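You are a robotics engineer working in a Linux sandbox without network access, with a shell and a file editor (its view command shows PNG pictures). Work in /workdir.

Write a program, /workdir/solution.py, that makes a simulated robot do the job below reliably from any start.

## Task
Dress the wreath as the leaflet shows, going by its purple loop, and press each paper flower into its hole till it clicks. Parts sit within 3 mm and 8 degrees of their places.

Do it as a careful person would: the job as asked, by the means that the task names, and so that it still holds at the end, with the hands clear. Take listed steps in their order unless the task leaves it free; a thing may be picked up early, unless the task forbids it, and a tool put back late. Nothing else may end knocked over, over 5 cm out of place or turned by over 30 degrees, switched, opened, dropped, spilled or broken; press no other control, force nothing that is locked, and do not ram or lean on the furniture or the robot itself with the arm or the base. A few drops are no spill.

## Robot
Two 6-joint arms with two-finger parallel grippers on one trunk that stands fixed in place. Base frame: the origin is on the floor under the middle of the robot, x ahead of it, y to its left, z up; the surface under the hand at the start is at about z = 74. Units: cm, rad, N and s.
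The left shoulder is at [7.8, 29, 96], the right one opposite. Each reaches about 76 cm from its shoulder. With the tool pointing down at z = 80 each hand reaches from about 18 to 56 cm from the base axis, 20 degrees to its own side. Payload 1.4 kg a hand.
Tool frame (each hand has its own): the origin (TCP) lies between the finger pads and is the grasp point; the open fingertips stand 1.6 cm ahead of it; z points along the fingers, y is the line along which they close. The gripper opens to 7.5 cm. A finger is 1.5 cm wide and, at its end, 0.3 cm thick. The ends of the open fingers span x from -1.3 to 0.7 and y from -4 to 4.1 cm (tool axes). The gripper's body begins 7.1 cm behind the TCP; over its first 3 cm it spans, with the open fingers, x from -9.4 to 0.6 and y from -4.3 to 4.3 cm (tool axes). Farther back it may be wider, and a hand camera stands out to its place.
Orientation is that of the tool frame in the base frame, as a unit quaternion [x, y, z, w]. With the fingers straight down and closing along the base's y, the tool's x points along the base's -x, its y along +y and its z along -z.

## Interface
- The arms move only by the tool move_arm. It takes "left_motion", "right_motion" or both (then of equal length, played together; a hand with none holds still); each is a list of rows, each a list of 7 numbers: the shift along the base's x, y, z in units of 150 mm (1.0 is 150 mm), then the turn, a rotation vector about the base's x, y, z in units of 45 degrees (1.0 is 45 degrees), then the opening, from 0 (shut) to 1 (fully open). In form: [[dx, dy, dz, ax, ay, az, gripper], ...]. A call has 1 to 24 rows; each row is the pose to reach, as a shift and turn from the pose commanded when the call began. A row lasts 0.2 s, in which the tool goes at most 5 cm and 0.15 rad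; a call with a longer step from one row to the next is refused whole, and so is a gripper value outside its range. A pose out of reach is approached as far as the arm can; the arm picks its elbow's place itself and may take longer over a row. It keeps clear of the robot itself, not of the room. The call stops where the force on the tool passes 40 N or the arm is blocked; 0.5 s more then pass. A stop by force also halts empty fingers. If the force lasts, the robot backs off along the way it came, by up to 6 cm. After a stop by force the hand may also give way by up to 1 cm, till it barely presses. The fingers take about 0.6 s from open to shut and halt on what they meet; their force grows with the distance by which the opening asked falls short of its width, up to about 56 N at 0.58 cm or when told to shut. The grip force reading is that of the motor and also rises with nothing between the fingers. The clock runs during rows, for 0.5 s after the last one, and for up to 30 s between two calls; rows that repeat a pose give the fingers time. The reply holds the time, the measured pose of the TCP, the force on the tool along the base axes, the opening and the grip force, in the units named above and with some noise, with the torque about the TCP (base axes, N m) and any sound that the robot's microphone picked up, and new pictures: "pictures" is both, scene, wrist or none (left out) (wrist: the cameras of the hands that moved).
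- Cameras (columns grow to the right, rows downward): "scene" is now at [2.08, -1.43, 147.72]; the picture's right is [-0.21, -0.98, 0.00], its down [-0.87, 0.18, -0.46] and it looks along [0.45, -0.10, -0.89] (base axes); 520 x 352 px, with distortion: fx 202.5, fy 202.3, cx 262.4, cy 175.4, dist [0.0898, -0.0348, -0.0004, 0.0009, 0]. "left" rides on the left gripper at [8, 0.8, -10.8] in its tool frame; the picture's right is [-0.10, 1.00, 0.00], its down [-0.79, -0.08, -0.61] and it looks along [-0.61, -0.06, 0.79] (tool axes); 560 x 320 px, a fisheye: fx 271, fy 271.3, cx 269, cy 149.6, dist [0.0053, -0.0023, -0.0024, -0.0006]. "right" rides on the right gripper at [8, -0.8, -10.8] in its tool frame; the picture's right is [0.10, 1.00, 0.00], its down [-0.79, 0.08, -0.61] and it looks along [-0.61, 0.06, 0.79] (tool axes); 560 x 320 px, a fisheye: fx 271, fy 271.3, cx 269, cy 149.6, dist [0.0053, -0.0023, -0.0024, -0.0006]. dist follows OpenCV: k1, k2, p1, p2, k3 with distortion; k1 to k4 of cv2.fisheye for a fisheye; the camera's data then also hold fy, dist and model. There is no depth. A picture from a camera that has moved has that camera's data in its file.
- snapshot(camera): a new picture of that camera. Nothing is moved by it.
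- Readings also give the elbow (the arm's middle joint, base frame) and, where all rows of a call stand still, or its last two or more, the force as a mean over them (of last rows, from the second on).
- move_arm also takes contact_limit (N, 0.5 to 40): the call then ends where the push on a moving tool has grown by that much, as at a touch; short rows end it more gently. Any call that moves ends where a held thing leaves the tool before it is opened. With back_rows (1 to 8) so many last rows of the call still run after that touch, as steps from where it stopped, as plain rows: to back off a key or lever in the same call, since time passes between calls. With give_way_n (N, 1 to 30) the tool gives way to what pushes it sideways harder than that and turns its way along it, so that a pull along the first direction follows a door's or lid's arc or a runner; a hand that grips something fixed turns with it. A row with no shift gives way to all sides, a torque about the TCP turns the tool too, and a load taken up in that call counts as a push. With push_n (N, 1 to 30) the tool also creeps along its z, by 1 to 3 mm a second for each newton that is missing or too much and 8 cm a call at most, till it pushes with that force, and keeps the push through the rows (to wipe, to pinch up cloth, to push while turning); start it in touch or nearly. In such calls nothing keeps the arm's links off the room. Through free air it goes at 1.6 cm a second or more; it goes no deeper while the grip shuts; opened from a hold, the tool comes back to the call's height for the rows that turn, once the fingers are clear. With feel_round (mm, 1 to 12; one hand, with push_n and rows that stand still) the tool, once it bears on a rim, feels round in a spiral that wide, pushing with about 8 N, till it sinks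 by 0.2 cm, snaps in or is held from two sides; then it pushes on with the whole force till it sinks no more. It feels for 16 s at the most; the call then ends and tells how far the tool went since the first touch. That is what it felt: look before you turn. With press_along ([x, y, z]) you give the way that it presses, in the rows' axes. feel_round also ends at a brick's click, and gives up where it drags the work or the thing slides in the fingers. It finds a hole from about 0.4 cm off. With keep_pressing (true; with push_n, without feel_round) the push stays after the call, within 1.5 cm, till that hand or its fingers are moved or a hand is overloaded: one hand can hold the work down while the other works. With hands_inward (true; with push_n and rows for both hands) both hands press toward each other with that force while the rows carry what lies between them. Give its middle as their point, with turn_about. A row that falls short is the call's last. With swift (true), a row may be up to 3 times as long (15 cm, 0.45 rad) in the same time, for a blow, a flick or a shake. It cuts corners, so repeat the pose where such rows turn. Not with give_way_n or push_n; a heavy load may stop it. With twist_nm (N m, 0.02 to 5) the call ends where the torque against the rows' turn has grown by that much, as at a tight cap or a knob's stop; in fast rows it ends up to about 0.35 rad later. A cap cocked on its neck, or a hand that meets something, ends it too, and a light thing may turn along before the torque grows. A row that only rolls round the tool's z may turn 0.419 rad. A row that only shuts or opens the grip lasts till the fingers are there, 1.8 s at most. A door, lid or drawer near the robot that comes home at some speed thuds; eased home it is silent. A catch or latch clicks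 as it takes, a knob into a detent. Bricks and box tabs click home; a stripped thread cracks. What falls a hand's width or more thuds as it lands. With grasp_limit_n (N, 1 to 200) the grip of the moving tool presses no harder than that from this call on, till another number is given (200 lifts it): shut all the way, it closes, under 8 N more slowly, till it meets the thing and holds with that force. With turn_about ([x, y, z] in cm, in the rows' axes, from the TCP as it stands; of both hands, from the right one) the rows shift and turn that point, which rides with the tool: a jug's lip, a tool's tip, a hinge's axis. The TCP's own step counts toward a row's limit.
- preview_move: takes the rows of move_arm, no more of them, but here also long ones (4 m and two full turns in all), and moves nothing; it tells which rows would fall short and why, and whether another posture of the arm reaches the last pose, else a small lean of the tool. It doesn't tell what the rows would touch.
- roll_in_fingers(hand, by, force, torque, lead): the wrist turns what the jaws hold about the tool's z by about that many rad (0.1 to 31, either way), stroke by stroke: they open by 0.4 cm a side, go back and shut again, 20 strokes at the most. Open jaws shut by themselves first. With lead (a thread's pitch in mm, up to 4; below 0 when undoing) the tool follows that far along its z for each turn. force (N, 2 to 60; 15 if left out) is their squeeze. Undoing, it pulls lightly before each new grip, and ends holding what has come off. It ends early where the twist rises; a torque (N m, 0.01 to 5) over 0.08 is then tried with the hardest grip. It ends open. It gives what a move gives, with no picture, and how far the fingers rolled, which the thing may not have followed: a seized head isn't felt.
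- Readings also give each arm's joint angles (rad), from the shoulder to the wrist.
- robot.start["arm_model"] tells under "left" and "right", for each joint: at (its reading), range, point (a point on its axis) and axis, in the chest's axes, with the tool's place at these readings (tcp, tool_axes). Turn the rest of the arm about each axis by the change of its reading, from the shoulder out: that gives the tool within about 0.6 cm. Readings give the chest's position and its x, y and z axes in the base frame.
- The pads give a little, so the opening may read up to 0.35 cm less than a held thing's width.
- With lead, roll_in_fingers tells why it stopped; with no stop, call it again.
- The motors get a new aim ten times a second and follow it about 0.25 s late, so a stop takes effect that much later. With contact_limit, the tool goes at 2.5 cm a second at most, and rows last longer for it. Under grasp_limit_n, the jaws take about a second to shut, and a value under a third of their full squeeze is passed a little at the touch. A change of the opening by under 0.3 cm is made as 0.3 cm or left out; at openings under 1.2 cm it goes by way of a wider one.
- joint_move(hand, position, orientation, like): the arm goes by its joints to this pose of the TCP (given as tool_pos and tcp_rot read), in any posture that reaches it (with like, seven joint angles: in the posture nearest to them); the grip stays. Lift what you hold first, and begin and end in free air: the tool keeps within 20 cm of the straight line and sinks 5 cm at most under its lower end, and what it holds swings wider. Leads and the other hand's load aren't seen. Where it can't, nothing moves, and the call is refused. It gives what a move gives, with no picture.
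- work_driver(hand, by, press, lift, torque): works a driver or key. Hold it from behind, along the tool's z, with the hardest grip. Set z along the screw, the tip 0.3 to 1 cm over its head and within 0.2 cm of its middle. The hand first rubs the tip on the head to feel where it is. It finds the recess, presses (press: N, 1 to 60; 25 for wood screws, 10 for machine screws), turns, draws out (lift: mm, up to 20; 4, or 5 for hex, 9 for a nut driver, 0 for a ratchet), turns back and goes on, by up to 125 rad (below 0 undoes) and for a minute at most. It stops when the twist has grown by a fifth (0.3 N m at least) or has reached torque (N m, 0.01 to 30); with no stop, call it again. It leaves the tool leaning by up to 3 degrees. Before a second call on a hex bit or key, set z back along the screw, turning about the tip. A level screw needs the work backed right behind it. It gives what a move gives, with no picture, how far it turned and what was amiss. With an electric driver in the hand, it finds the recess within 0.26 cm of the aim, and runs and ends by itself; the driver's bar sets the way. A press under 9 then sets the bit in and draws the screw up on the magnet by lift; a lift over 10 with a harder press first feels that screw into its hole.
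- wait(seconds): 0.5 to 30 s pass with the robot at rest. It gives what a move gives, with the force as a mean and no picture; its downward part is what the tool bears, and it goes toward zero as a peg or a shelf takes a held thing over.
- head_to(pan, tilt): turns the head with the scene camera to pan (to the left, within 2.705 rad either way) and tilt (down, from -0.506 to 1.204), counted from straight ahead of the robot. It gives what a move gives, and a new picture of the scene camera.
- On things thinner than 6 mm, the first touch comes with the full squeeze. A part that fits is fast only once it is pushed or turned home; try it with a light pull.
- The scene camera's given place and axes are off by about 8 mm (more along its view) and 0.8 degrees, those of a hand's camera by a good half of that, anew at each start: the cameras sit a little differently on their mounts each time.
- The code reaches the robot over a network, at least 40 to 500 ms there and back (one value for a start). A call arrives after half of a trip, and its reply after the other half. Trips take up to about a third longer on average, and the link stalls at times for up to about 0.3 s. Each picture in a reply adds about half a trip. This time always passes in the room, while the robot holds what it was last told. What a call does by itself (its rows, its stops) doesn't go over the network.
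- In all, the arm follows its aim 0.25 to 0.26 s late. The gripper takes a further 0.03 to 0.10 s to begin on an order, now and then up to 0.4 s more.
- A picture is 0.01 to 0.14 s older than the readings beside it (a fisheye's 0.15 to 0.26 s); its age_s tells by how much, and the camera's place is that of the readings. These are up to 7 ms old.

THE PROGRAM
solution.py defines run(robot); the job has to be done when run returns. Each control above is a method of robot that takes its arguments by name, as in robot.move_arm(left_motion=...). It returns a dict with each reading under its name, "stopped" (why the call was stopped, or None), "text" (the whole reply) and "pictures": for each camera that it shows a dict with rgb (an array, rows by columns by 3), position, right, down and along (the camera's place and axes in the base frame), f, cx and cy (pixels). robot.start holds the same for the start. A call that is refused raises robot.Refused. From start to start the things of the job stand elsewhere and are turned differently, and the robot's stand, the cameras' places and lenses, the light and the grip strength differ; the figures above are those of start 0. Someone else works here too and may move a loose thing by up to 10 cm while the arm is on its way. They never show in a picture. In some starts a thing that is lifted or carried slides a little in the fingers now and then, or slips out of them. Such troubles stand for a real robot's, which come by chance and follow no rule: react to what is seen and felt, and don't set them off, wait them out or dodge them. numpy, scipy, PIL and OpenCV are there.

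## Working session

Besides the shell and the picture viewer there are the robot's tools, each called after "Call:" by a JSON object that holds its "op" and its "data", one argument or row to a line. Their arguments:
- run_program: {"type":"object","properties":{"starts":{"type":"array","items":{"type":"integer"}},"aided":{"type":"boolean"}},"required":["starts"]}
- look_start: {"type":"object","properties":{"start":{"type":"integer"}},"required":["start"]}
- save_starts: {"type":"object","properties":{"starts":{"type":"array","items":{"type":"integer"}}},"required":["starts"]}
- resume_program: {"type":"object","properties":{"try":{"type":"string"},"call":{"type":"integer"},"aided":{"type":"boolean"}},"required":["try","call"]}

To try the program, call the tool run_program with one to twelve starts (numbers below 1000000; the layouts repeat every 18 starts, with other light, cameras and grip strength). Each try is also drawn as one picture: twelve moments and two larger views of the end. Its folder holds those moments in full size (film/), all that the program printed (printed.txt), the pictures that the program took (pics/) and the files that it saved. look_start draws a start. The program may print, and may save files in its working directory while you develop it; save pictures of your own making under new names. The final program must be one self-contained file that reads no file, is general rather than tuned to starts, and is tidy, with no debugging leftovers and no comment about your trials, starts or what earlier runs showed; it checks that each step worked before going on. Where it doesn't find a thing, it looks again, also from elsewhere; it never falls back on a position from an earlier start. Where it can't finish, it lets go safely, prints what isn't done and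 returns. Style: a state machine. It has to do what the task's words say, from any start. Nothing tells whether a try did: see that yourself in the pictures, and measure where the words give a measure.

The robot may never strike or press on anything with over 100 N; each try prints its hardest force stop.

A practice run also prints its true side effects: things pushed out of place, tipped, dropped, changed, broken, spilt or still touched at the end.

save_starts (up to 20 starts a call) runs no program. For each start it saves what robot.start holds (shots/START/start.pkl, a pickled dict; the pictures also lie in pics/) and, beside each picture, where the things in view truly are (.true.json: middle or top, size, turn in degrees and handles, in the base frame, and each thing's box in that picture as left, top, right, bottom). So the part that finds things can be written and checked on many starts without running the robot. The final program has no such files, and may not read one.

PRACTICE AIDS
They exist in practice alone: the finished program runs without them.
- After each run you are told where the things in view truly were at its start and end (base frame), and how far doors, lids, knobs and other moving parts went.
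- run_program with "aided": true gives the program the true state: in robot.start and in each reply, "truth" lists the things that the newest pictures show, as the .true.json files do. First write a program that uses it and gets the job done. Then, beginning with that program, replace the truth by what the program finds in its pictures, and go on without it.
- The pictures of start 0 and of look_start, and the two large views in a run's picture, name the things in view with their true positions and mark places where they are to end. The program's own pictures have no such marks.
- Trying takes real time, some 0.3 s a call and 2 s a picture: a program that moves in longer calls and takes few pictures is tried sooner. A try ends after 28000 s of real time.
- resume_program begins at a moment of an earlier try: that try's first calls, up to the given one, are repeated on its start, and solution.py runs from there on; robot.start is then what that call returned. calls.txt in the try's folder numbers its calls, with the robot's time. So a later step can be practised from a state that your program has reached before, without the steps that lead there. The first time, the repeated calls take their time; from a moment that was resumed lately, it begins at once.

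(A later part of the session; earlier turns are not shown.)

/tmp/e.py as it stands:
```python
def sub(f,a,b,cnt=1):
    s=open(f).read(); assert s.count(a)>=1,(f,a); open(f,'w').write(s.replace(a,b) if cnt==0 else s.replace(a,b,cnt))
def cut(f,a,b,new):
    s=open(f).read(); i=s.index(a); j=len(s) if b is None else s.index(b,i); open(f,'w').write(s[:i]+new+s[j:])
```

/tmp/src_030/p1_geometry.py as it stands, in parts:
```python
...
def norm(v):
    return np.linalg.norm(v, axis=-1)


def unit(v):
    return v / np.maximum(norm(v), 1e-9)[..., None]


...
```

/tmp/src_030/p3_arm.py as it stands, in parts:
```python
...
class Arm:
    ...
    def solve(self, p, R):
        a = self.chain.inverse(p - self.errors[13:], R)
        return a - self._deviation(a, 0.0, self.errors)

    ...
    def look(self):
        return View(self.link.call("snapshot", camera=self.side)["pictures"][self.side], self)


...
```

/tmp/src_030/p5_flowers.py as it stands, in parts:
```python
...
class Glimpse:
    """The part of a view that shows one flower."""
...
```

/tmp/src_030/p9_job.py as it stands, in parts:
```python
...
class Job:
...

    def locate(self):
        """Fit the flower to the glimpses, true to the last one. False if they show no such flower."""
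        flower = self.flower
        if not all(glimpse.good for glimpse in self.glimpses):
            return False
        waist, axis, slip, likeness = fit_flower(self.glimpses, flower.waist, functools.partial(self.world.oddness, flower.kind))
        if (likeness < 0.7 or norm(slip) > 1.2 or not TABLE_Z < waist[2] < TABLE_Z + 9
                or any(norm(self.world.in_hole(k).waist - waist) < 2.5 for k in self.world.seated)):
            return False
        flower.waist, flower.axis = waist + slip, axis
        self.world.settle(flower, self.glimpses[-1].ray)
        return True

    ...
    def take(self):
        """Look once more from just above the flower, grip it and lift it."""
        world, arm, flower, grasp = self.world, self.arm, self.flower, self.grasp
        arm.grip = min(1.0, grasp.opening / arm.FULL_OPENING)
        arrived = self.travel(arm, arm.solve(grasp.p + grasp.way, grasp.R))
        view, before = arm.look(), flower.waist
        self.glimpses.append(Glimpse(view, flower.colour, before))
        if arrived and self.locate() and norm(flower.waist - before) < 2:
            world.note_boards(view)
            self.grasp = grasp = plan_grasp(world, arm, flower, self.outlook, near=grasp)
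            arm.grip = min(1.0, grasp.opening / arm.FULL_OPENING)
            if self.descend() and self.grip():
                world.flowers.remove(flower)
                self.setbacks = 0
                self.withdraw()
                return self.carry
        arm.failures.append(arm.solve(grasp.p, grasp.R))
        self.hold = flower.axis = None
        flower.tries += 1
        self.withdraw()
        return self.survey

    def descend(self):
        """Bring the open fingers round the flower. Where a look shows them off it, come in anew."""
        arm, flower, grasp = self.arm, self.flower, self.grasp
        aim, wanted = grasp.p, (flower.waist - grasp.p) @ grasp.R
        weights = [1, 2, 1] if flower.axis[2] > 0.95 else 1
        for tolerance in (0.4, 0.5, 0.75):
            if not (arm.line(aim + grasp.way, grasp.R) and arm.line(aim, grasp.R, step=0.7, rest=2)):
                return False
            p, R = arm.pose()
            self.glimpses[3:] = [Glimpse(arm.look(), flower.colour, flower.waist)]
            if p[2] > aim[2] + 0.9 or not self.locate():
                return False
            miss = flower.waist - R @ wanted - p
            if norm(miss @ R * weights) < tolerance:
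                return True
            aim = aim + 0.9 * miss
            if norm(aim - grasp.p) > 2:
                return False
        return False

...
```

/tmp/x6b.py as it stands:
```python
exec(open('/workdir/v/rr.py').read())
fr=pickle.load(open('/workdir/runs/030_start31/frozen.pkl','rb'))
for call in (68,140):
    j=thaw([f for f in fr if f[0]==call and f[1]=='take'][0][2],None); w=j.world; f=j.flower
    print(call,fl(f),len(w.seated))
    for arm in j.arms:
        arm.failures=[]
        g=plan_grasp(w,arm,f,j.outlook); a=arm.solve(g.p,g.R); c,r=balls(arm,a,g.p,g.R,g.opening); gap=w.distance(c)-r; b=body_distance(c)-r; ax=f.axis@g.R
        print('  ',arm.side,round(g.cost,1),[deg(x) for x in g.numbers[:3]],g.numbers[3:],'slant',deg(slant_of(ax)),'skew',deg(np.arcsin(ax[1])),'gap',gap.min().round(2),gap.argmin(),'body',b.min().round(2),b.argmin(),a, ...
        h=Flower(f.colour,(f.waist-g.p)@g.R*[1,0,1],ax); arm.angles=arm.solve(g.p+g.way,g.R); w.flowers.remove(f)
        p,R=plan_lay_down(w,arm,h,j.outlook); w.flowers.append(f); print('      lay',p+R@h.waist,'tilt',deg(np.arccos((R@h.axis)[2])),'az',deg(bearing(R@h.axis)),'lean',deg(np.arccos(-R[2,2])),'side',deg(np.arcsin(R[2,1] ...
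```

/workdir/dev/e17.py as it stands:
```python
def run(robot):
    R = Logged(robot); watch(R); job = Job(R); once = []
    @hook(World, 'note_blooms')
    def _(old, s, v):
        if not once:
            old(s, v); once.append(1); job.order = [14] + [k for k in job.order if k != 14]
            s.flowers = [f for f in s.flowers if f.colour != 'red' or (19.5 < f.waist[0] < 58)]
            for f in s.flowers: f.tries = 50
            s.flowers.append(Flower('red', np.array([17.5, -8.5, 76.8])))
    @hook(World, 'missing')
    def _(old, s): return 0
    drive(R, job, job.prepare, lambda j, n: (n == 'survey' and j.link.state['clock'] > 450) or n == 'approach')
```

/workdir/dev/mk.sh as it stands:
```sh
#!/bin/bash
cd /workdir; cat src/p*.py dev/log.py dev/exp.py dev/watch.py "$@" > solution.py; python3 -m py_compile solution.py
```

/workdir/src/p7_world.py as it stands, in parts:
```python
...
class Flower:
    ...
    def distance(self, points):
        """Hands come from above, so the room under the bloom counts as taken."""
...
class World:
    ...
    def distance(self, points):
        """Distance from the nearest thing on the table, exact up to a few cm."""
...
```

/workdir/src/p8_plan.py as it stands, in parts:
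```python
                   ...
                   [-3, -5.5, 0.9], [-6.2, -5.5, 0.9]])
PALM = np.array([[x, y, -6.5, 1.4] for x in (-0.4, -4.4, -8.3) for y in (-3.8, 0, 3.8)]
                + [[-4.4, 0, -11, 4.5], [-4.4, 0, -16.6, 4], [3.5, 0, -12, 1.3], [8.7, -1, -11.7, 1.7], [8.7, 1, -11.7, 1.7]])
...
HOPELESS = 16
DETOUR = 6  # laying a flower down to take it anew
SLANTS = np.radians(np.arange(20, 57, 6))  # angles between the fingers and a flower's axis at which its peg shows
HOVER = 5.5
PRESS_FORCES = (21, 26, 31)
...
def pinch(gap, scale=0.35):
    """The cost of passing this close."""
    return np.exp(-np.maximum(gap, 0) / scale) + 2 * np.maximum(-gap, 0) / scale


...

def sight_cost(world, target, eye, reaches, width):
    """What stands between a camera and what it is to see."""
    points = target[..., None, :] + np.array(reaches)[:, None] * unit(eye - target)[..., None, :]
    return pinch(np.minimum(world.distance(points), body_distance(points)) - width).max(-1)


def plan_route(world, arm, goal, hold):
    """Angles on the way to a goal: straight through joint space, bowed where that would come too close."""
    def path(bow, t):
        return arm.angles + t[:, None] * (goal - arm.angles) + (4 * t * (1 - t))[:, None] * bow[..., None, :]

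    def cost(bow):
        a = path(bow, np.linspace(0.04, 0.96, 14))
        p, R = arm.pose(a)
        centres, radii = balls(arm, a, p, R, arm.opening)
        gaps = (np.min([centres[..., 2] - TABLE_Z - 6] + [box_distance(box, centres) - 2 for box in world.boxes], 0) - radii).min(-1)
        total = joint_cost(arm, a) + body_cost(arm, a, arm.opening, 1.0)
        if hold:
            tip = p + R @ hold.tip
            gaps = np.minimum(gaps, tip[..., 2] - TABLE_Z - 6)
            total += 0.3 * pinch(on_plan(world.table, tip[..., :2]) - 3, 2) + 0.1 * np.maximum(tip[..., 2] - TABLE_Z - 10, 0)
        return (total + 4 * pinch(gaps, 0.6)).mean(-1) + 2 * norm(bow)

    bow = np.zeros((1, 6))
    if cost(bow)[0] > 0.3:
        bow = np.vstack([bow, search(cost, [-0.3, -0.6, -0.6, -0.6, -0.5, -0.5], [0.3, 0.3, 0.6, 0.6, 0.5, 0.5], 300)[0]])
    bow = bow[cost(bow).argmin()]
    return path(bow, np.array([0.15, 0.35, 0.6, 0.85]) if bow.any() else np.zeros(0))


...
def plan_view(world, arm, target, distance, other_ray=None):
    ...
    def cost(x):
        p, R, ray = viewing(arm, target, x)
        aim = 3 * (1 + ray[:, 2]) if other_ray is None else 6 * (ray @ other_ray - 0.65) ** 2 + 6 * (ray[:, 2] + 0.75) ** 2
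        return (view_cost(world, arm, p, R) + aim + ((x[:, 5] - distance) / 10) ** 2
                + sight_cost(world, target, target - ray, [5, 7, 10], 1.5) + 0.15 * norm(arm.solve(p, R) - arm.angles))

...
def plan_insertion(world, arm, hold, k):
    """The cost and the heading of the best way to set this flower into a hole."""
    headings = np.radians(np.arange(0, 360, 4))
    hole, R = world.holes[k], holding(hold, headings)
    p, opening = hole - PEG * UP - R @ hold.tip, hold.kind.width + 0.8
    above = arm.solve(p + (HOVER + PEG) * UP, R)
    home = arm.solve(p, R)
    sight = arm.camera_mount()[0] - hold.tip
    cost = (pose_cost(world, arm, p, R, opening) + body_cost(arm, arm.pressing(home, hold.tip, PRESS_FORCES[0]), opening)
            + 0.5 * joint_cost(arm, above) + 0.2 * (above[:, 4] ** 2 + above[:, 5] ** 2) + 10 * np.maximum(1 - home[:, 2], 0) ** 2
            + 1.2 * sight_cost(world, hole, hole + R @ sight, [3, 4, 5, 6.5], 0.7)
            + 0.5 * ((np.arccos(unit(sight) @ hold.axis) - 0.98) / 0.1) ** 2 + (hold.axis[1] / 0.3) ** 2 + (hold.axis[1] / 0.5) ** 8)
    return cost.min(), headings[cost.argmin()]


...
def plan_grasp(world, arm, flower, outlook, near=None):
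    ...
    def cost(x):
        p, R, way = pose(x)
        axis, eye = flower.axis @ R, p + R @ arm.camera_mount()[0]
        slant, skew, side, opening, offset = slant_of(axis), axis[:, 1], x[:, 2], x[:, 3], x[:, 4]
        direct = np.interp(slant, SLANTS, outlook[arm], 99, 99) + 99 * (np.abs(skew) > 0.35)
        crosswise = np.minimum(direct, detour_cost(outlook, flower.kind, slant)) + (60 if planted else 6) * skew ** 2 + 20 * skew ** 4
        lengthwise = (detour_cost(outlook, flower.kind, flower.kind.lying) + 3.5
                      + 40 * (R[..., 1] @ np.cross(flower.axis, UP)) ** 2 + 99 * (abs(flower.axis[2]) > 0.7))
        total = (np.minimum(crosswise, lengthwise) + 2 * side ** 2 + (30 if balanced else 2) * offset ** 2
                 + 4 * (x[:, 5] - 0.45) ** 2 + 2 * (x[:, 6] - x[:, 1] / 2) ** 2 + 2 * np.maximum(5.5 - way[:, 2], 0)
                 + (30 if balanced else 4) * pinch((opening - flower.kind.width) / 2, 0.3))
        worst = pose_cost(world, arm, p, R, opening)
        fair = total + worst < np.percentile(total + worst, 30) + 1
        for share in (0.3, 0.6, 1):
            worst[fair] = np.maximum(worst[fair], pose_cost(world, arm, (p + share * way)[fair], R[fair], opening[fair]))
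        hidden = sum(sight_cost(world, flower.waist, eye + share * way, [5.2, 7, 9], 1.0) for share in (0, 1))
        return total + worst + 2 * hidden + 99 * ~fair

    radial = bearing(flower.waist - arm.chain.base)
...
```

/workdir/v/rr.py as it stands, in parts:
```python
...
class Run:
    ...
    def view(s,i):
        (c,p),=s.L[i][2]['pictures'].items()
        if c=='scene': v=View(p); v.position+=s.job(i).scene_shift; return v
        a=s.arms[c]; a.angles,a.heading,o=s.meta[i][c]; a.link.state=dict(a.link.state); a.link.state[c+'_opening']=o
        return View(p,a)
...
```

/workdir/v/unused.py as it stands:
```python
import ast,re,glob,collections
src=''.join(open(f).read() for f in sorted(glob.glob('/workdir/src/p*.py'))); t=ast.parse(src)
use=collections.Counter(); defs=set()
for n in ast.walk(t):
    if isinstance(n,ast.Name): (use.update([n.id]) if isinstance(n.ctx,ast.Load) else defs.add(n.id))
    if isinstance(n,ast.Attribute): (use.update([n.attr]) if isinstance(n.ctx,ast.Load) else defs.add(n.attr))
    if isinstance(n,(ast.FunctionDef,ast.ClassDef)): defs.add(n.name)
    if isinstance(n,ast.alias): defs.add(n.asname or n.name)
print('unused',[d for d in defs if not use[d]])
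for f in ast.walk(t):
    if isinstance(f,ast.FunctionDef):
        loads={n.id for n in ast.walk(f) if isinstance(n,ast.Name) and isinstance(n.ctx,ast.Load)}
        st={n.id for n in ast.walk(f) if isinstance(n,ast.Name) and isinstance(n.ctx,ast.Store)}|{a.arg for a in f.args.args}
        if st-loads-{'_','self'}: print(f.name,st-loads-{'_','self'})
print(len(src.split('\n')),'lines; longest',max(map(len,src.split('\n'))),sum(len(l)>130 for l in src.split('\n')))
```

```bash
cd /workdir; grep -H 'descend failed' runs/028*/notes.txt runs/027*/notes.txt old/*/notes.txt 2>/dev/null | grep -v 16933 | cut -c1-140 | head -40; cat > /tmp/p.py <<'E'
exec(open('/tmp/e.py').read())
f='/workdir/src/p8_plan.py'
cut(f,'def sight_cost(','def plan_route(','''def sight_cost(distance, target, eye, reaches, width):
    """What stands between a camera and what it is to see, by a function that gives the distance from such things."""
    points = target[..., None, :] + np.array(reaches)[:, None] * unit(eye - target)[..., None, :]
    return pinch(distance(points) - width).max(-1)


''')
sub(f,'''                + sight_cost(world, target, target - ray, [5, 7, 10], 1.5) + 0.15 * norm(arm.solve(p, R) - arm.angles))''',
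'''                + sum(sight_cost(things, target, target - ray, [5, 7, 10], 1.5) for things in (world.distance, body_distance))
                + 0.15 * norm(arm.solve(p, R) - arm.angles))''')
sub(f,"1.2 * sight_cost(world, hole,","1.2 * sight_cost(world.distance, hole,")
sub(f,'''        hidden = sum(sight_cost(world, flower.waist, eye + share * way, [5.2, 7, 9], 1.0) for share in (0, 1))
        return total + worst + 2 * hidden + 99 * ~fair
''','''        by_things, by_body = (hiding(things, flower, eye) + hiding(things, flower, eye + way) for things in (world.distance, body_distance))
        return total + worst + 2 * by_things + np.minimum(2 * by_body, BLIND) + 99 * ~fair
''')
sub(f,'''def plan_route(''','''def hiding(distance, flower, eye):
    """How much such things hide a flower from a hand's camera close by. Above 1, a part of it does not show."""
    return sight_cost(distance, flower.waist, eye, [5.2, 7, 9], 1.0)


def plan_route(''')
sub(f,'''DETOUR = 6  # laying a flower down to take it anew
''','''DETOUR = 6  # laying a flower down to take it anew
BLIND = 2.5  # taking a flower by the earlier looks, as the robot's body hides it from the hand
''')
sub(f,"PALM = np.array([[x, y, -6.5, 1.4] for x in (-0.4, -4.4, -8.3) for y in (-3.8, 0, 3.8)]","PALM = np.array([[x, y, -6.5, radius] for x, radius in ((-0.4, 1.4), (-4.4, 1.4), (-8.3, 1.7)) for y in (-3.8, 0, 3.8)]")
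f='/workdir/src/p9_job.py'
sub(f,'''        view, before = arm.look(), flower.waist
        self.glimpses.append(Glimpse(view, flower.colour, before))
''','''        view, before = arm.look(), flower.waist
        self.glimpses += self.glimpse(view)
''')
sub(f,"self.glimpses[3:] = [Glimpse(arm.look(), flower.colour, flower.waist)]","self.glimpses[3:] = self.glimpse(arm.look())")
sub(f,'''    def locate(self):''','''    def glimpse(self, view):
        """What a view adds to the glimpses: nothing where the robot's body is in the way."""
        flower = self.flower
        return [] if hiding(body_distance, flower, view.position) > 1 else [Glimpse(view, flower.colour, flower.waist)]

    def locate(self):''')
E
python3 /tmp/p.py;  python3 v/x6.py; python3 /tmp/x6b.py
```

```text
runs/028_start146225/notes.txt:132:    descend failed [ 0.25 -0.19  0.27] [-1.0, -1.8, 3.0]
runs/028_start73807/notes.txt:77:    descend failed [0.04 0.1  0.05] [-5.7, 1.5, 2.9]
runs/028_start73807/notes.txt:482:    descend failed [-0.15 -0.33  0.35] [-4.4, -3.8, 9.8]
runs/027_start72/notes.txt:636:    descend failed [0.43 1.17 1.22] [-1.8, 0.3, 0.8]
runs/027_start75/notes.txt:396:    descend failed [-0.5  -0.35  0.21] [-0.3, -0.6, 2.0]
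runs/027_start80/notes.txt:735:    descend failed [-0.26 -0.02 -0.27] [-2.0, 0.5, 1.5]
runs/027_start88/notes.txt:230:    descend failed [0.31 0.14 0.22] [-14.9, 4.5, 2.4]
runs/027_start88/notes.txt:279:    descend failed [-0.02  0.44  0.53] [-2.0, -2.0, 6.5]
655 red [17.5 -9.  76.1] t63 az86 tries 1.5 10
   left 14.2 [-1, -27, 1] [ 7.48  0.08  0.49 -0.09] slant -19 skew 64 gap 0.34 19 body 1.56 7 [-1.06  1.07  0.99  1.32  0.37 -1.  ] detour 8.9
      lay [30.12 31.69 78.12] tilt 61 az 14 lean 13 side 3 cost [0.3]
   right 14.7 [-4, -29, 3] [ 7.5   0.32  0.54 -0.02] slant -29 skew 66 gap 0.53 44 body 1.55 25 [ 0.66  0.65  1.91  0.93 -0.43  0.65] detour 8.0
      lay [ 32.7  -20.7   78.72] tilt 62 az 54 lean 38 side 18 cost [0.26]
936 red [16.9 -9.1 76. ] t63 az100 tries 6.5 14
   left 19.2 [1, -29, 0] [ 6.36  0.28  0.65 -0.03] slant -44 skew 61 gap 0.36 44 body 1.16 7 [-1.05  1.05  1.04  1.27  0.42 -1.02] detour 10.3
      lay [32.54 31.08 78.12] tilt 64 az 67 lean 26 side -1 cost [0.18]
   right 21.2 [1, -29, -4] [6.92 0.06 0.63 0.07] slant -43 skew 58 gap 0.06 44 body 1.09 25 [ 0.75  0.69  1.83  1.03 -0.35  0.67] detour 10.4
      lay [ 28.43 -20.3   78.21] tilt 60 az 44 lean 29 side 0 cost [0.15]
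997 red [17.5 -7.7 75.8] t63 az91 tries 10.5 14
   left 17.7 [0, -27, 1] [ 7.5   0.19  0.8  -0.04] slant -30 skew 64 gap 0.57 19 body 1.62 7 [-1.04  1.03  1.07  1.29  0.37 -0.99] detour 11.3
      lay [30.89 33.05 78.11] tilt 63 az 77 lean 32 side 1 cost [0.14]
   right 18.6 [0, -25, -3] [7.28 0.02 0.65 0.08] slant -27 skew 60 gap 0.48 44 body 1.53 25 [ 0.78  0.67  1.81  1.   -0.33  0.73] detour 11.6
      lay [ 31.71 -19.28  78.11] tilt 63 az 48 lean 0 side 0 cost [0.22]
68 red [17.6 -9.  76. ] t63 az84 tries 0.25 0
   left 15.1 [0, -20, -4] [ 7.01 -0.09  0.76 -0.09] slant -8 skew 59 gap 0.39 42 body 1.31 25 [-1.07  0.91  1.23  1.08  0.32 -1.05] detour 10.0
      lay [38.26  5.3  75.96] tilt 61 az 70 lean 8 side -2 cost [0.14]
   right 16.2 [0, -20, -3] [ 7.08 -0.26  0.49  0.03] slant -9 skew 60 gap 0.15 19 body 1.32 47 [ 0.78  0.57  1.93  0.89 -0.27  0.76] detour 9.9
      lay [ 34.48 -21.38  78.19] tilt 60 az 33 lean 18 side 0 cost [0.22]
140 red [17.4 -9.  76. ] t63 az87 tries 5.25 0
   left 15.0 [2, -21, -6] [ 6.46  0.2   0.57 -0.11] slant -14 skew 57 gap 0.27 42 body 1.27 25 [-1.06  0.9   1.27  1.03  0.36 -1.07] detour 9.3
      lay [30.7  51.06 75.99] tilt 60 az 124 lean 19 side -3 cost [0.19]
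   right 16.6 [1, -21, -4] [6.23 0.25 0.58 0.09] slant -14 skew 59 gap 0.25 42 body 1.28 25 [ 0.78  0.59  1.91  0.93 -0.26  0.74] detour 9.3
      lay [ 29.97 -22.33  78.33] tilt 57 az 1 lean 5 side 2 cost [0.14]
```

```bash
cd /workdir; dev/mk.sh dev/e17.py; python3 v/unused.py; df -h /workdir | tail -1
```

```text
unused ['__init__', '_']
1920 lines; longest 140 5
/dev/vda        252G   20G   62G  24% /
```

Call:
{"op": "run_program", "data": {
  "starts": [67,157,175,193,211,229,31,16933],
  "aided": true
}}

```text
start 67: the program ran to its end; ended at 302 s after 116 calls; force stops 0; side effects: none; picture: runs/031_start67/film.png
truly, at the start (base frame, cm): leafy wreath ring middle [39.7, 7.2, 75.2], turned -90.0 degrees; peony head middle [44.6, 45.0, 76.5], turned 179.0 degrees; rose head middle [43.5, -34.8, 75.2], turned -105.0 degrees; chrysanthemum head middle [20.1, -18.1, 76.2], turned 67.0 degrees; hydrangea head middle [44.8, 34.8, 77.4], turned -99.0 degrees; rose head middle [17.9, -9.5, 75.2], turned -91.0 degrees; rose head middle [53.2, 35.6, 75.2], turned -166.0 degrees; peony head middle [30.4, -33.0, 76.5], turned 76.0 degrees; chrysanthemum head middle [24.8, 18.9, 76.1], turned 121.0 degrees; rose head middle [35.1, 45.7, 75.2], turned 159.0 degrees; hydrangea head middle [48.1, -25.7, 77.4], turned -90.0 degrees; rose head middle [32.0, -14.7, 76.2], turned 132.0 degrees; chrysanthemum head middle [37.5, 35.9, 77.0], turned -99.0 degrees; peony head middle [55.0, -15.8, 76.5], turned 40.0 degrees; rose head middle [22.0, 44.7, 75.2], turned -75.0 degrees; chrysanthemum head middle [62.6, 42.0, 76.2], turned 126.0 degrees
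truly, at the end (base frame, cm): leafy wreath ring middle [39.7, 7.2, 75.2], turned -90.0 degrees; peony head middle [44.6, 45.0, 76.5], turned 179.0 degrees; rose head middle [43.5, -34.8, 75.2], turned -105.0 degrees; chrysanthemum head middle [20.1, -18.1, 76.2], turned 67.0 degrees; hydrangea head middle [44.8, 34.8, 77.4], turned -99.0 degrees; rose head middle [41.8, 5.4, 75.2], turned -109.0 degrees; rose head middle [53.2, 35.6, 75.2], turned -166.0 degrees; peony head middle [30.4, -33.0, 76.5], turned 76.0 degrees; chrysanthemum head middle [24.8, 18.9, 76.1], turned 121.0 degrees; rose head middle [35.1, 45.7, 75.2], turned 159.0 degrees; hydrangea head middle [48.1, -25.7, 77.4], turned -90.0 degrees; rose head middle [32.0, -14.7, 76.2], turned 131.0 degrees; chrysanthemum head middle [37.5, 35.9, 77.0], turned -99.0 degrees; peony head middle [55.0, -15.8, 76.5], turned 40.0 degrees; rose head middle [22.0, 44.7, 75.2], turned -75.0 degrees; chrysanthemum head middle [62.6, 42.0, 76.2], turned 126.0 degrees
Not done: holes [1, 2, 3, 4, 5, 6, 7, 8, 9, 10, 11, 12, 13, 14, 15], counted clockwise from the loop.

start 157: the program ran to its end; ended at 177 s after 84 calls; force stops 0; side effects: none; picture: runs/031_start157/film.png
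truly, at the start (base frame, cm): leafy wreath ring middle [39.7, 7.2, 75.2], turned -90.0 degrees; peony head middle [44.6, 45.0, 76.5], turned 179.0 degrees; rose head middle [43.5, -34.8, 75.2], turned -105.0 degrees; chrysanthemum head middle [20.1, -18.1, 76.2], turned 67.0 degrees; hydrangea head middle [44.8, 34.8, 77.4], turned -99.0 degrees; rose head middle [17.9, -9.5, 75.2], turned -91.0 degrees; rose head middle [53.2, 35.6, 75.2], turned -166.0 degrees; peony head middle [30.4, -33.0, 76.5], turned 76.0 degrees; chrysanthemum head middle [24.8, 18.9, 76.1], turned 121.0 degrees; rose head middle [35.1, 45.7, 75.2], turned 159.0 degrees; hydrangea head middle [48.1, -25.7, 77.4], turned -90.0 degrees; rose head middle [32.0, -14.7, 76.2], turned 132.0 degrees; chrysanthemum head middle [37.5, 35.9, 77.0], turned -99.0 degrees; peony head middle [55.0, -15.8, 76.5], turned 40.0 degrees; rose head middle [22.0, 44.7, 75.2], turned -75.0 degrees; chrysanthemum head middle [62.6, 42.0, 76.2], turned 126.0 degrees
truly, at the end (base frame, cm): leafy wreath ring middle [40.8, 2.9, 75.2], turned -91.0 degrees; peony head middle [44.6, 45.0, 76.5], turned 179.0 degrees; rose head middle [43.5, -34.8, 75.2], turned -105.0 degrees; chrysanthemum head middle [20.1, -18.1, 76.2], turned 67.0 degrees; hydrangea head middle [44.8, 34.8, 77.4], turned -99.0 degrees; rose head middle [18.7, -9.5, 75.2], turned -56.0 degrees; rose head middle [53.2, 35.6, 75.2], turned -166.0 degrees; peony head middle [30.4, -33.0, 76.5], turned 76.0 degrees; chrysanthemum head middle [24.8, 18.9, 76.1], turned 121.0 degrees; rose head middle [35.1, 45.7, 75.2], turned 159.0 degrees; hydrangea head middle [48.1, -25.7, 77.4], turned -90.0 degrees; rose head middle [32.0, -14.7, 76.2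], turned 132.0 degrees; chrysanthemum head middle [37.5, 35.9, 77.0], turned -99.0 degrees; peony head middle [55.0, -15.8, 76.5], turned 40.0 degrees; rose head middle [22.0, 44.7, 75.2], turned -75.0 degrees; chrysanthemum head middle [62.6, 42.0, 76.2], turned 126.0 degrees
Not done: holes [1, 2, 3, 4, 5, 6, 7, 8, 9, 10, 11, 12, 13, 14, 15], counted clockwise from the loop.

start 175: the program ran to its end; ended at 166 s after 83 calls; force stops 0; side effects: wreath red0 on the floor; picture: runs/031_start175/film.png
truly, at the start (base frame, cm): leafy wreath ring middle [39.7, 7.2, 75.2], turned -90.0 degrees; peony head middle [44.6, 45.0, 76.5], turned 179.0 degrees; rose head middle [43.5, -34.8, 75.2], turned -105.0 degrees; chrysanthemum head middle [20.1, -18.1, 76.2], turned 67.0 degrees; hydrangea head middle [44.8, 34.8, 77.4], turned -99.0 degrees; rose head middle [17.9, -9.5, 75.2], turned -91.0 degrees; rose head middle [53.2, 35.6, 75.2], turned -166.0 degrees; peony head middle [30.4, -33.0, 76.5], turned 76.0 degrees; chrysanthemum head middle [24.8, 18.9, 76.1], turned 121.0 degrees; rose head middle [35.1, 45.7, 75.2], turned 159.0 degrees; hydrangea head middle [48.1, -25.7, 77.4], turned -90.0 degrees; rose head middle [32.0, -14.7, 76.2], turned 132.0 degrees; chrysanthemum head middle [37.5, 35.9, 77.0], turned -99.0 degrees; peony head middle [55.0, -15.8, 76.5], turned 40.0 degrees; rose head middle [22.0, 44.7, 75.2], turned -75.0 degrees; chrysanthemum head middle [62.6, 42.0, 76.2], turned 126.0 degrees
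truly, at the end (base frame, cm): leafy wreath ring middle [39.7, 7.2, 75.2], turned -90.0 degrees; peony head middle [44.6, 45.0, 76.5], turned 179.0 degrees; rose head middle [43.5, -34.8, 75.2], turned -105.0 degrees; chrysanthemum head middle [20.1, -18.1, 76.2], turned 67.0 degrees; hydrangea head middle [44.8, 34.8, 77.4], turned -99.0 degrees; rose head middle [53.2, 35.6, 75.2], turned -166.0 degrees; peony head middle [30.4, -33.0, 76.5], turned 76.0 degrees; chrysanthemum head middle [24.8, 18.9, 76.1], turned 121.0 degrees; rose head middle [35.1, 45.7, 75.2], turned 159.0 degrees; hydrangea head middle [48.1, -25.7, 77.4], turned -90.0 degrees; rose head middle [32.0, -14.7, 76.2], turned 132.0 degrees; chrysanthemum head middle [37.5, 35.9, 77.0], turned -99.0 degrees; peony head middle [55.0, -15.8, 76.5], turned 40.0 degrees; rose head middle [22.0, 44.7, 75.2], turned -75.0 degrees; chrysanthemum head middle [62.6, 42.0, 76.2], turned 126.0 degrees; flower block middle [33.2, 32.8, 75.1], turned -99.0 degrees
Not done: holes [1, 2, 3, 4, 5, 6, 7, 8, 9, 10, 11, 12, 13, 14, 15], counted clockwise from the loop.

start 193: the program ran to its end; ended at 260 s after 115 calls; force stops 0; side effects: none; picture: runs/031_start193/film.png
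truly, at the start (base frame, cm): leafy wreath ring middle [39.7, 7.2, 75.2], turned -90.0 degrees; peony head middle [44.6, 45.0, 76.5], turned 179.0 degrees; rose head middle [43.5, -34.8, 75.2], turned -105.0 degrees; chrysanthemum head middle [20.1, -18.1, 76.2], turned 67.0 degrees; hydrangea head middle [44.8, 34.8, 77.4], turned -99.0 degrees; rose head middle [17.9, -9.5, 75.2], turned -91.0 degrees; rose head middle [53.2, 35.6, 75.2], turned -166.0 degrees; peony head middle [30.4, -33.0, 76.5], turned 76.0 degrees; chrysanthemum head middle [24.8, 18.9, 76.1], turned 121.0 degrees; rose head middle [35.1, 45.7, 75.2], turned 159.0 degrees; hydrangea head middle [48.1, -25.7, 77.4], turned -90.0 degrees; rose head middle [32.0, -14.7, 76.2], turned 132.0 degrees; chrysanthemum head middle [37.5, 35.9, 77.0], turned -99.0 degrees; peony head middle [55.0, -15.8, 76.5], turned 40.0 degrees; rose head middle [22.0, 44.7, 75.2], turned -75.0 degrees; chrysanthemum head middle [62.6, 42.0, 76.2], turned 126.0 degrees
truly, at the end (base frame, cm): leafy wreath ring middle [39.7, 7.2, 75.2], turned -90.0 degrees; peony head middle [44.6, 45.0, 76.5], turned 179.0 degrees; rose head middle [43.5, -34.8, 75.2], turned -105.0 degrees; chrysanthemum head middle [20.1, -18.1, 76.2], turned 67.0 degrees; hydrangea head middle [44.8, 34.8, 77.4], turned -99.0 degrees; rose head middle [42.0, -20.8, 77.4], turned -180.0 degrees; rose head middle [53.2, 35.6, 75.2], turned -166.0 degrees; peony head middle [30.4, -33.0, 76.5], turned 76.0 degrees; chrysanthemum head middle [24.8, 18.9, 76.1], turned 121.0 degrees; rose head middle [35.1, 45.7, 75.2], turned 159.0 degrees; hydrangea head middle [48.1, -25.7, 77.4], turned -90.0 degrees; rose head middle [32.0, -14.7,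 76.2], turned 132.0 degrees; chrysanthemum head middle [37.5, 35.9, 77.0], turned -99.0 degrees; peony head middle [55.0, -15.8, 76.5], turned 40.0 degrees; rose head middle [22.0, 44.7, 75.2], turned -75.0 degrees; chrysanthemum head middle [62.6, 42.0, 76.2], turned 126.0 degrees
Not done: holes [1, 2, 3, 4, 5, 6, 7, 8, 9, 10, 11, 12, 13, 14, 15], counted clockwise from the loop.

start 211: the program ran to its end; ended at 263 s after 115 calls; force stops 0; side effects: none; picture: runs/031_start211/film.png
truly, at the start (base frame, cm): leafy wreath ring middle [39.7, 7.2, 75.2], turned -90.0 degrees; peony head middle [44.6, 45.0, 76.5], turned 179.0 degrees; rose head middle [43.5, -34.8, 75.2], turned -105.0 degrees; chrysanthemum head middle [20.1, -18.1, 76.2], turned 67.0 degrees; hydrangea head middle [44.8, 34.8, 77.4], turned -99.0 degrees; rose head middle [17.9, -9.5, 75.2], turned -91.0 degrees; rose head middle [53.2, 35.6, 75.2], turned -166.0 degrees; peony head middle [30.4, -33.0, 76.5], turned 76.0 degrees; chrysanthemum head middle [24.8, 18.9, 76.1], turned 121.0 degrees; rose head middle [35.1, 45.7, 75.2], turned 159.0 degrees; hydrangea head middle [48.1, -25.7, 77.4], turned -90.0 degrees; rose head middle [32.0, -14.7, 76.2], turned 132.0 degrees; chrysanthemum head middle [37.5, 35.9, 77.0], turned -99.0 degrees; peony head middle [55.0, -15.8, 76.5], turned 40.0 degrees; rose head middle [22.0, 44.7, 75.2], turned -75.0 degrees; chrysanthemum head middle [62.6, 42.0, 76.2], turned 126.0 degrees
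truly, at the end (base frame, cm): leafy wreath ring middle [39.7, 7.2, 75.2], turned -90.0 degrees; peony head middle [44.6, 45.0, 76.5], turned 179.0 degrees; rose head middle [43.5, -34.8, 75.2], turned -105.0 degrees; chrysanthemum head middle [20.1, -18.1, 76.2], turned 67.0 degrees; hydrangea head middle [44.8, 34.8, 77.4], turned -99.0 degrees; rose head middle [38.3, -21.1, 77.4], turned 161.0 degrees; rose head middle [53.2, 35.6, 75.2], turned -166.0 degrees; peony head middle [30.4, -33.0, 76.5], turned 76.0 degrees; chrysanthemum head middle [24.8, 18.9, 76.1], turned 121.0 degrees; rose head middle [35.1, 45.7, 75.2], turned 159.0 degrees; hydrangea head middle [48.1, -25.7, 77.4], turned -90.0 degrees; rose head middle [32.0, -14.7, 76.2], turned 132.0 degrees; chrysanthemum head middle [37.5, 35.9, 77.0], turned -99.0 degrees; peony head middle [55.0, -15.8, 76.5], turned 40.0 degrees; rose head middle [22.0, 44.7, 75.2], turned -75.0 degrees; chrysanthemum head middle [62.6, 42.0, 76.2], turned 126.0 degrees
Not done: holes [1, 2, 3, 4, 5, 6, 7, 8, 9, 10, 11, 12, 13, 14, 15], counted clockwise from the loop.

start 229: the program ran to its end; ended at 277 s after 115 calls; force stops 0; side effects: none; picture: runs/031_start229/film.png
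truly, at the start (base frame, cm): leafy wreath ring middle [39.7, 7.2, 75.2], turned -90.0 degrees; peony head middle [44.6, 45.0, 76.5], turned 179.0 degrees; rose head middle [43.5, -34.8, 75.2], turned -105.0 degrees; chrysanthemum head middle [20.1, -18.1, 76.2], turned 67.0 degrees; hydrangea head middle [44.8, 34.8, 77.4], turned -99.0 degrees; rose head middle [17.9, -9.5, 75.2], turned -91.0 degrees; rose head middle [53.2, 35.6, 75.2], turned -166.0 degrees; peony head middle [30.4, -33.0, 76.5], turned 76.0 degrees; chrysanthemum head middle [24.8, 18.9, 76.1], turned 121.0 degrees; rose head middle [35.1, 45.7, 75.2], turned 159.0 degrees; hydrangea head middle [48.1, -25.7, 77.4], turned -90.0 degrees; rose head middle [32.0, -14.7, 76.2], turned 132.0 degrees; chrysanthemum head middle [37.5, 35.9, 77.0], turned -99.0 degrees; peony head middle [55.0, -15.8, 76.5], turned 40.0 degrees; rose head middle [22.0, 44.7, 75.2], turned -75.0 degrees; chrysanthemum head middle [62.6, 42.0, 76.2], turned 126.0 degrees
truly, at the end (base frame, cm): leafy wreath ring middle [39.7, 7.2, 75.2], turned -90.0 degrees; peony head middle [44.6, 45.0, 76.5], turned 179.0 degrees; rose head middle [43.5, -34.8, 75.2], turned -105.0 degrees; chrysanthemum head middle [20.1, -18.1, 76.2], turned 67.0 degrees; hydrangea head middle [44.8, 34.8, 77.4], turned -99.0 degrees; rose head middle [37.3, -20.2, 77.4], turned 159.0 degrees; rose head middle [53.2, 35.6, 75.2], turned -166.0 degrees; peony head middle [30.4, -33.0, 76.5], turned 76.0 degrees; chrysanthemum head middle [24.8, 18.9, 76.1], turned 121.0 degrees; rose head middle [35.1, 45.7, 75.2], turned 159.0 degrees; hydrangea head middle [48.1, -25.7, 77.4], turned -90.0 degrees; rose head middle [32.1, -14.7, 76.2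], turned 131.0 degrees; chrysanthemum head middle [37.5, 35.9, 77.0], turned -99.0 degrees; peony head middle [55.0, -15.8, 76.5], turned 40.0 degrees; rose head middle [22.0, 44.7, 75.2], turned -75.0 degrees; chrysanthemum head middle [62.6, 42.0, 76.2], turned 126.0 degrees
Not done: holes [1, 2, 3, 4, 5, 6, 7, 8, 9, 10, 11, 12, 13, 14, 15], counted clockwise from the loop.

start 31: the program ran to its end; ended at 305 s after 115 calls; force stops 0; side effects: none; picture: runs/031_start31/film.png
truly, at the start (base frame, cm): leafy wreath ring middle [39.7, 7.2, 75.2], turned -90.0 degrees; peony head middle [44.6, 45.0, 76.5], turned 179.0 degrees; rose head middle [43.5, -34.8, 75.2], turned -105.0 degrees; chrysanthemum head middle [20.1, -18.1, 76.2], turned 67.0 degrees; hydrangea head middle [44.8, 34.8, 77.4], turned -99.0 degrees; rose head middle [17.9, -9.5, 75.2], turned -91.0 degrees; rose head middle [53.2, 35.6, 75.2], turned -166.0 degrees; peony head middle [30.4, -33.0, 76.5], turned 76.0 degrees; chrysanthemum head middle [24.8, 18.9, 76.1], turned 121.0 degrees; rose head middle [35.1, 45.7, 75.2], turned 159.0 degrees; hydrangea head middle [48.1, -25.7, 77.4], turned -90.0 degrees; rose head middle [32.0, -14.7, 76.2], turned 132.0 degrees; chrysanthemum head middle [37.5, 35.9, 77.0], turned -99.0 degrees; peony head middle [55.0, -15.8, 76.5], turned 40.0 degrees; rose head middle [22.0, 44.7, 75.2], turned -75.0 degrees; chrysanthemum head middle [62.6, 42.0, 76.2], turned 126.0 degrees
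truly, at the end (base frame, cm): leafy wreath ring middle [43.8, 1.8, 75.2], turned -89.0 degrees; peony head middle [44.6, 45.0, 76.5], turned 179.0 degrees; rose head middle [43.5, -34.8, 75.2], turned -105.0 degrees; chrysanthemum head middle [20.1, -18.1, 76.2], turned 67.0 degrees; hydrangea head middle [44.8, 34.8, 77.4], turned -99.0 degrees; rose head middle [44.5, -21.0, 77.4], turned -158.0 degrees; rose head middle [53.2, 35.6, 75.2], turned -166.0 degrees; peony head middle [30.4, -33.0, 76.5], turned 76.0 degrees; chrysanthemum head middle [24.8, 18.9, 76.1], turned 121.0 degrees; rose head middle [35.1, 45.7, 75.2], turned 159.0 degrees; hydrangea head middle [48.1, -25.7, 77.4], turned -90.0 degrees; rose head middle [32.0, -14.7, 76.2], turned 132.0 degrees; chrysanthemum head middle [37.5, 35.9, 77.0], turned -99.0 degrees; peony head middle [55.0, -15.8, 76.5], turned 40.0 degrees; rose head middle [22.0, 44.7, 75.2], turned -75.0 degrees; chrysanthemum head middle [62.6, 42.0, 76.2], turned 126.0 degrees
Not done: holes [1, 2, 3, 4, 5, 6, 7, 8, 9, 10, 11, 12, 13, 14, 15], counted clockwise from the loop.

start 16933: the program ran to its end; ended at 172 s after 85 calls; force stops 0; side effects: none; picture: runs/031_start16933/film.png
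truly, at the start (base frame, cm): leafy wreath ring middle [39.7, 7.2, 75.2], turned -90.0 degrees; peony head middle [44.6, 45.0, 76.5], turned 179.0 degrees; rose head middle [43.5, -34.8, 75.2], turned -105.0 degrees; chrysanthemum head middle [20.1, -18.1, 76.2], turned 67.0 degrees; hydrangea head middle [44.8, 34.8, 77.4], turned -99.0 degrees; rose head middle [17.9, -9.5, 75.2], turned -91.0 degrees; rose head middle [53.2, 35.6, 75.2], turned -166.0 degrees; peony head middle [30.4, -33.0, 76.5], turned 76.0 degrees; chrysanthemum head middle [24.8, 18.9, 76.1], turned 121.0 degrees; rose head middle [35.1, 45.7, 75.2], turned 159.0 degrees; hydrangea head middle [48.1, -25.7, 77.4], turned -90.0 degrees; rose head middle [32.0, -14.7, 76.2], turned 132.0 degrees; chrysanthemum head middle [37.5, 35.9, 77.0], turned -99.0 degrees; peony head middle [55.0, -15.8, 76.5], turned 40.0 degrees; rose head middle [22.0, 44.7, 75.2], turned -75.0 degrees; chrysanthemum head middle [62.6, 42.0, 76.2], turned 126.0 degrees
truly, at the end (base frame, cm): leafy wreath ring middle [39.7, 7.2, 75.2], turned -90.0 degrees; peony head middle [44.6, 45.0, 76.5], turned 179.0 degrees; rose head middle [43.5, -34.8, 75.2], turned -105.0 degrees; chrysanthemum head middle [20.1, -18.1, 76.2], turned 67.0 degrees; hydrangea head middle [44.8, 34.8, 77.4], turned -99.0 degrees; rose head middle [53.2, 35.6, 75.2], turned -166.0 degrees; peony head middle [30.4, -33.0, 76.5], turned 76.0 degrees; chrysanthemum head middle [24.8, 18.9, 76.1], turned 121.0 degrees; rose head middle [35.1, 45.7, 75.2], turned 159.0 degrees; hydrangea head middle [48.1, -25.7, 77.4], turned -90.0 degrees; rose head middle [32.0, -14.7, 76.2], turned 132.0 degrees; chrysanthemum head middle [37.5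, 35.9, 77.0], turned -99.0 degrees; peony head middle [55.0, -15.8, 76.5], turned 40.0 degrees; rose head middle [22.0, 44.7, 75.2], turned -75.0 degrees; chrysanthemum head middle [62.6, 42.0, 76.2], turned 126.0 degrees; flower block middle [33.2, 32.8, 75.1], turned -99.0 degrees
Not done: holes [1, 2, 3, 4, 5, 6, 7, 8, 9, 10, 11, 12, 13, 14, 15], counted clockwise from the loop.
```

```bash
cd /workdir; for s in 67 157 175 193 211 229 31 16933; do echo "== $s"; grep -E 'TAKE|lastlook|descend|hold|!!|lay ' runs/031_start$s/notes.txt | cut -c1-230 | head -12; grep -E 'grasp' runs/031_start$s/notes.txt | sed -n 3p; done
```

```text
== 67
69: TAKE clock 148.0 left red [17.5 -8.9 76. ] t63 az85 tries 0.25 hole 14 cpu 27
75:    lastlook True kin [ 0.12 -0.06  0.1 ] seen [ 0. -0.  0.] waist [-0.03  0.02  0.67] clear 1.0 elbow 1.18
79:    hold waist [-0.03  0.    0.67] slant -9 skew 61 tip [-0.31 -3.14  2.42] -> waist [0.2  0.02 0.89] slant -17 skew 49 tip [-0.5  -2.7   3.14] o 3.43 tilt 52 [ 18.5 -10.   82. ] truth rose  [18.6, -9.4, 82.0] t60
79:    lay 0.0 [ 30.64 -21.9   78.12] tilt 64 az 4
94: TAKE clock 232.6 right red [ 31.1 -20.8  77.8] t63 az-1 tries 0.75 hole 14 cpu 54
100:    lastlook True kin [0.07 0.1  0.06] seen [-0.04  0.08 -0.01] waist [-0.12  0.29  0.64] clear 1.0 elbow 1.46
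104:    hold waist [-0.12  0.    0.64] slant 36 skew 3 tip [ 1.99 -0.16  3.56] -> waist [-0.09  0.01  0.68] slant 36 skew 0 tip [ 2.04 -0.01  3.59] o 3.53 tilt 63 [ 31.3 -20.7  84. ] truth rose  [31.5, -20.9, 84.3] t64
107:    hold waist [-0.09  0.01  0.68] slant 36 skew 0 tip [ 2.04 -0.01  3.59] -> waist [-0.12  0.    0.65] slant 36 skew 1 tip [ 2.02 -0.04  3.55] o 3.53 tilt 0 [48.9  9.4 83.9] truth rose  [48.5, 9.2, 84.0] t2
108:    lay 0.0 [40.66  6.42 75.96] tilt 60 az 156
72:    grasp left cost 14.76 head/lean/side [1, -21, -2] [ 7.33  0.07  0.58 -0.09] slant -10 skew 61 gap 0.38 42
== 157
68: TAKE clock 134.7 left red [17.6 -9.  76.1] t63 az83 tries 0.25 hole 14 cpu 27
74:    lastlook True kin [ 0.14 -0.07 -0.02] seen [-0. -0.  0.] waist [-0.01 -0.08  0.5 ] clear 0.98 elbow 1.17
77:    !! move_arm stopped in row 4 (left hand): the held thing left the tool; the commanded pose is now the measured one []
71:    grasp left cost 14.72 head/lean/side [-1, -21, -3] [ 7.49 -0.01  0.52 -0.06] slant -10 skew 60 gap 0.43 42
== 175
68: TAKE clock 125.3 left red [17.5 -8.8 76. ] t63 az84 tries 0.25 hole 14 cpu 29
74:    lastlook True kin [ 0.1  -0.18  0.02] seen [ 0. -0.  0.] waist [-0.05 -0.16  0.67] clear 1.0 elbow 1.1
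77:    !! move_arm stopped in row 8 (left hand): the held thing left the tool; the commanded pose is now the measured one ['heard: thud, thud']
71:    grasp left cost 15.26 head/lean/side [-2, -19, 2] [ 7.44  0.01  0.65 -0.05] slant -9 skew 64 gap 0.22 42
== 193
69: TAKE clock 124.9 left red [17.4 -8.9 76. ] t63 az85 tries 0.25 hole 14 cpu 28
75:    lastlook True kin [0.24 0.08 0.04] seen [-0. -0.  0.] waist [0.09 0.16 0.67] clear 1.0 elbow 1.19
79:    hold waist [0.09 0.   0.67] slant -11 skew 61 tip [-0.25 -3.13  2.41] -> waist [0.24 0.02 0.8 ] slant -18 skew 51 tip [-0.46 -2.77  2.97] o 3.43 tilt 53 [19.4 -9.9 82.1] truth rose  [19.5, -9.3, 82.0] t59
79:    lay 0.0 [ 28.2  -23.26  78.14] tilt 67 az -1
94: TAKE clock 203.0 right red [ 28.4 -22.3  77.9] t63 az-6 tries 0.75 hole 14 cpu 56
100:    lastlook True kin [ 0.04  0.11 -0.04] seen [-0.    0.08 -0.04] waist [-0.12  0.22  0.47] clear 1.0 elbow 1.57
104:    hold waist [-0.12  0.    0.47] slant 32 skew 2 tip [ 1.8  -0.1   3.52] -> waist [-0.14  0.    0.48] slant 32 skew -3 tip [1.79 0.17 3.51] o 3.54 tilt 63 [ 29.3 -22.3  84.2] truth rose  [29.4, -22.6, 84.2] t63
107:    hold waist [-0.14  0.    0.48] slant 32 skew -3 tip [1.79 0.17 3.51] -> waist [-0.15  0.    0.52] slant 33 skew -3 tip [1.79 0.19 3.54] o 3.54 tilt 1 [49.2  9.2 83.8] truth rose  [49.0, 9.1, 84.0] t2
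108:    lay 0.0 [ 42.07 -19.58  78.11] tilt 64 az 81
72:    grasp left cost 14.9 head/lean/side [1, -21, -2] [7.5  0.08 0.64 0.06] slant -12 skew 60 gap 0.56 42
== 211
69: TAKE clock 131.5 left red [17.5 -9.  76.1] t63 az84 tries 0.25 hole 14 cpu 28
75:    lastlook True kin [ 0.19 -0.08  0.02] seen [-0. -0.  0.] waist [0.04 0.16 0.57] clear 0.99 elbow 1.11
79:    hold waist [0.04 0.   0.57] slant -9 skew 62 tip [-0.22 -3.19  2.22] -> waist [-0.37  0.01  0.37] slant -14 skew 53 tip [-0.88 -2.86  2.47] o 3.47 tilt 54 [ 19.2 -10.4  82.5] truth rose  [19.4, -9.8, 82.0] t55
79:    lay 0.0 [ 29.62 -22.41  78.73] tilt 63 az 1
94: TAKE clock 205.2 right red [ 30.3 -21.5  77.9] t63 az0 tries 0.75 hole 14 cpu 53
100:    lastlook True kin [ 0.02  0.13 -0.13] seen [-0.06  0.07  0.01] waist [-0.2   0.27  0.46] clear 1.0 elbow 1.47
104:    hold waist [-0.2   0.    0.46] slant 32 skew 5 tip [ 1.72 -0.33  3.49] -> waist [-0.23  0.    0.5 ] slant 32 skew 5 tip [ 1.69 -0.32  3.52] o 3.62 tilt 63 [ 30.7 -21.6  84.1] truth rose  [30.8, -21.9, 84.2] t63
107:    hold waist [-0.23  0.    0.5 ] slant 32 skew 5 tip [ 1.69 -0.32  3.52] -> waist [-0.27  0.    0.47] slant 32 skew 6 tip [ 1.65 -0.36  3.5 ] o 3.62 tilt 0 [49.2  9.3 83.7] truth rose  [49.0, 9.0, 83.9] t1
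108:    lay 0.0 [ 38.77 -19.85  78.11] tilt 63 az 71
72:    grasp left cost 14.97 head/lean/side [1, -22, 0] [ 7.36  0.24  0.55 -0.09] slant -10 skew 62 gap 0.18 42
== 229
69: TAKE clock 139.1 left red [17.5 -9.1 76. ] t63 az83 tries 0.25 hole 14 cpu 27
75:    lastlook True kin [ 0.22 -0.07  0.11] seen [-0. -0.  0.] waist [0.07 0.18 0.74] clear 1.0 elbow 1.07
79:    hold waist [0.07 0.   0.74] slant -8 skew 63 tip [-0.17 -3.21  2.36] -> waist [-0.37  0.03  0.63] slant -22 skew 48 tip [-1.26 -2.65  2.86] o 4.45 tilt 48 [ 19.4 -10.4  82.2] truth rose  [19.4, -9.3, 82.5] t65
79:    lay 0.0 [ 29.87 -23.54  78.89] tilt 63 az 20
94: TAKE clock 215.2 right red [ 31.  -22.3  77.9] t63 az0 tries 0.75 hole 14 cpu 53
100:    lastlook True kin [-0.    0.01  0.02] seen [-0.01  0.06 -0.03] waist [-0.16  0.07  0.54] clear 1.0 elbow 1.39
104:    hold waist [-0.16  0.    0.54] slant 32 skew 0 tip [1.76 0.01 3.59] -> waist [-0.33  0.    0.46] slant 33 skew -4 tip [1.6  0.24 3.49] o 3.53 tilt 63 [ 31.7 -22.2  84.1] truth rose  [31.8, -22.5, 84.1] t64
107:    hold waist [-0.33  0.    0.46] slant 33 skew -4 tip [1.6  0.24 3.49] -> waist [-0.37  0.    0.47] slant 33 skew -3 tip [1.58 0.21 3.49] o 3.53 tilt 0 [49.1  9.3 83.9] truth rose  [49.1, 9.2, 84.1] t1
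108:    lay 0.0 [ 37.87 -18.99  78.1 ] tilt 63 az 62
72:    grasp left cost 15.04 head/lean/side [-1, -21, 0] [ 7.29  0.25  0.63 -0.09] slant -9 skew 63 gap 0.17 42
== 31
68: TAKE clock 154.3 left red [17.6 -9.  76. ] t63 az83 tries 0.25 hole 14 cpu 33
74:    lastlook True kin [ 0.28 -0.06  0.11] seen [-0. -0.  0.] waist [0.13 0.03 0.69] clear 1.0 elbow 1.12
78:    hold waist [0.13 0.   0.69] slant -13 skew 60 tip [-0.27 -3.13  2.41] -> waist [0.27 0.02 0.85] slant -19 skew 51 tip [-0.46 -2.77  3.  ] o 3.46 tilt 54 [ 19.6 -10.3  82.2] truth rose  [19.9, -9.7, 81.9] t60
78:    lay 0.0 [ 36.82 -20.61  78.24] tilt 59 az 49
93: TAKE clock 239.1 right red [ 37.1 -19.5  78. ] t63 az42 tries 0.75 hole 14 cpu 60
99:    lastlook True kin [ 0.07 -0.19 -0.01] seen [-0.02 -0.04 -0.03] waist [-0.1  -0.14  0.48] clear 1.0 elbow 1.09
103:    hold waist [-0.1  -0.    0.48] slant 34 skew -5 tip [1.91 0.29 3.45] -> waist [-0.09  0.01  0.53] slant 34 skew -13 tip [1.89 0.8  3.43] o 3.61 tilt 64 [ 36.7 -19.4  84.4] truth rose  [36.9, -19.7, 84.3] t63
106:    hold waist [-0.09  0.01  0.53] slant 34 skew -13 tip [1.89 0.8  3.43] -> waist [-0.09  0.    0.62] slant 32 skew -17 tip [1.75 1.08 3.52] o 3.61 tilt 5 [53.4  4.  83.9] truth rose  [53.4, 4.0, 84.1] t5
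107:    lay 0.0 [ 44.15 -19.5   78.1 ] tilt 63 az 92
71:    grasp left cost 14.91 head/lean/side [-3, -21, -2] [7.48 0.09 0.58 0.09] slant -14 skew 61 gap 0.25 42
== 16933
69: TAKE clock 132.6 left red [17.5 -9.  75.9] t63 az77 tries 0.25 hole 14 cpu 26
75:    lastlook True kin [ 0.15 -0.21 -0.04] seen [-0. -0.  0.] waist [ 0.   -0.14  0.57] clear 0.98 elbow 1.13
78:    !! move_arm stopped in row 4 (left hand): the held thing left the tool; the commanded pose is now the measured one []
72:    grasp left cost 16.09 head/lean/side [-4, -21, -3] [ 6.34  0.07  0.61 -0.08] slant -4 skew 59 gap 0.29 19
```

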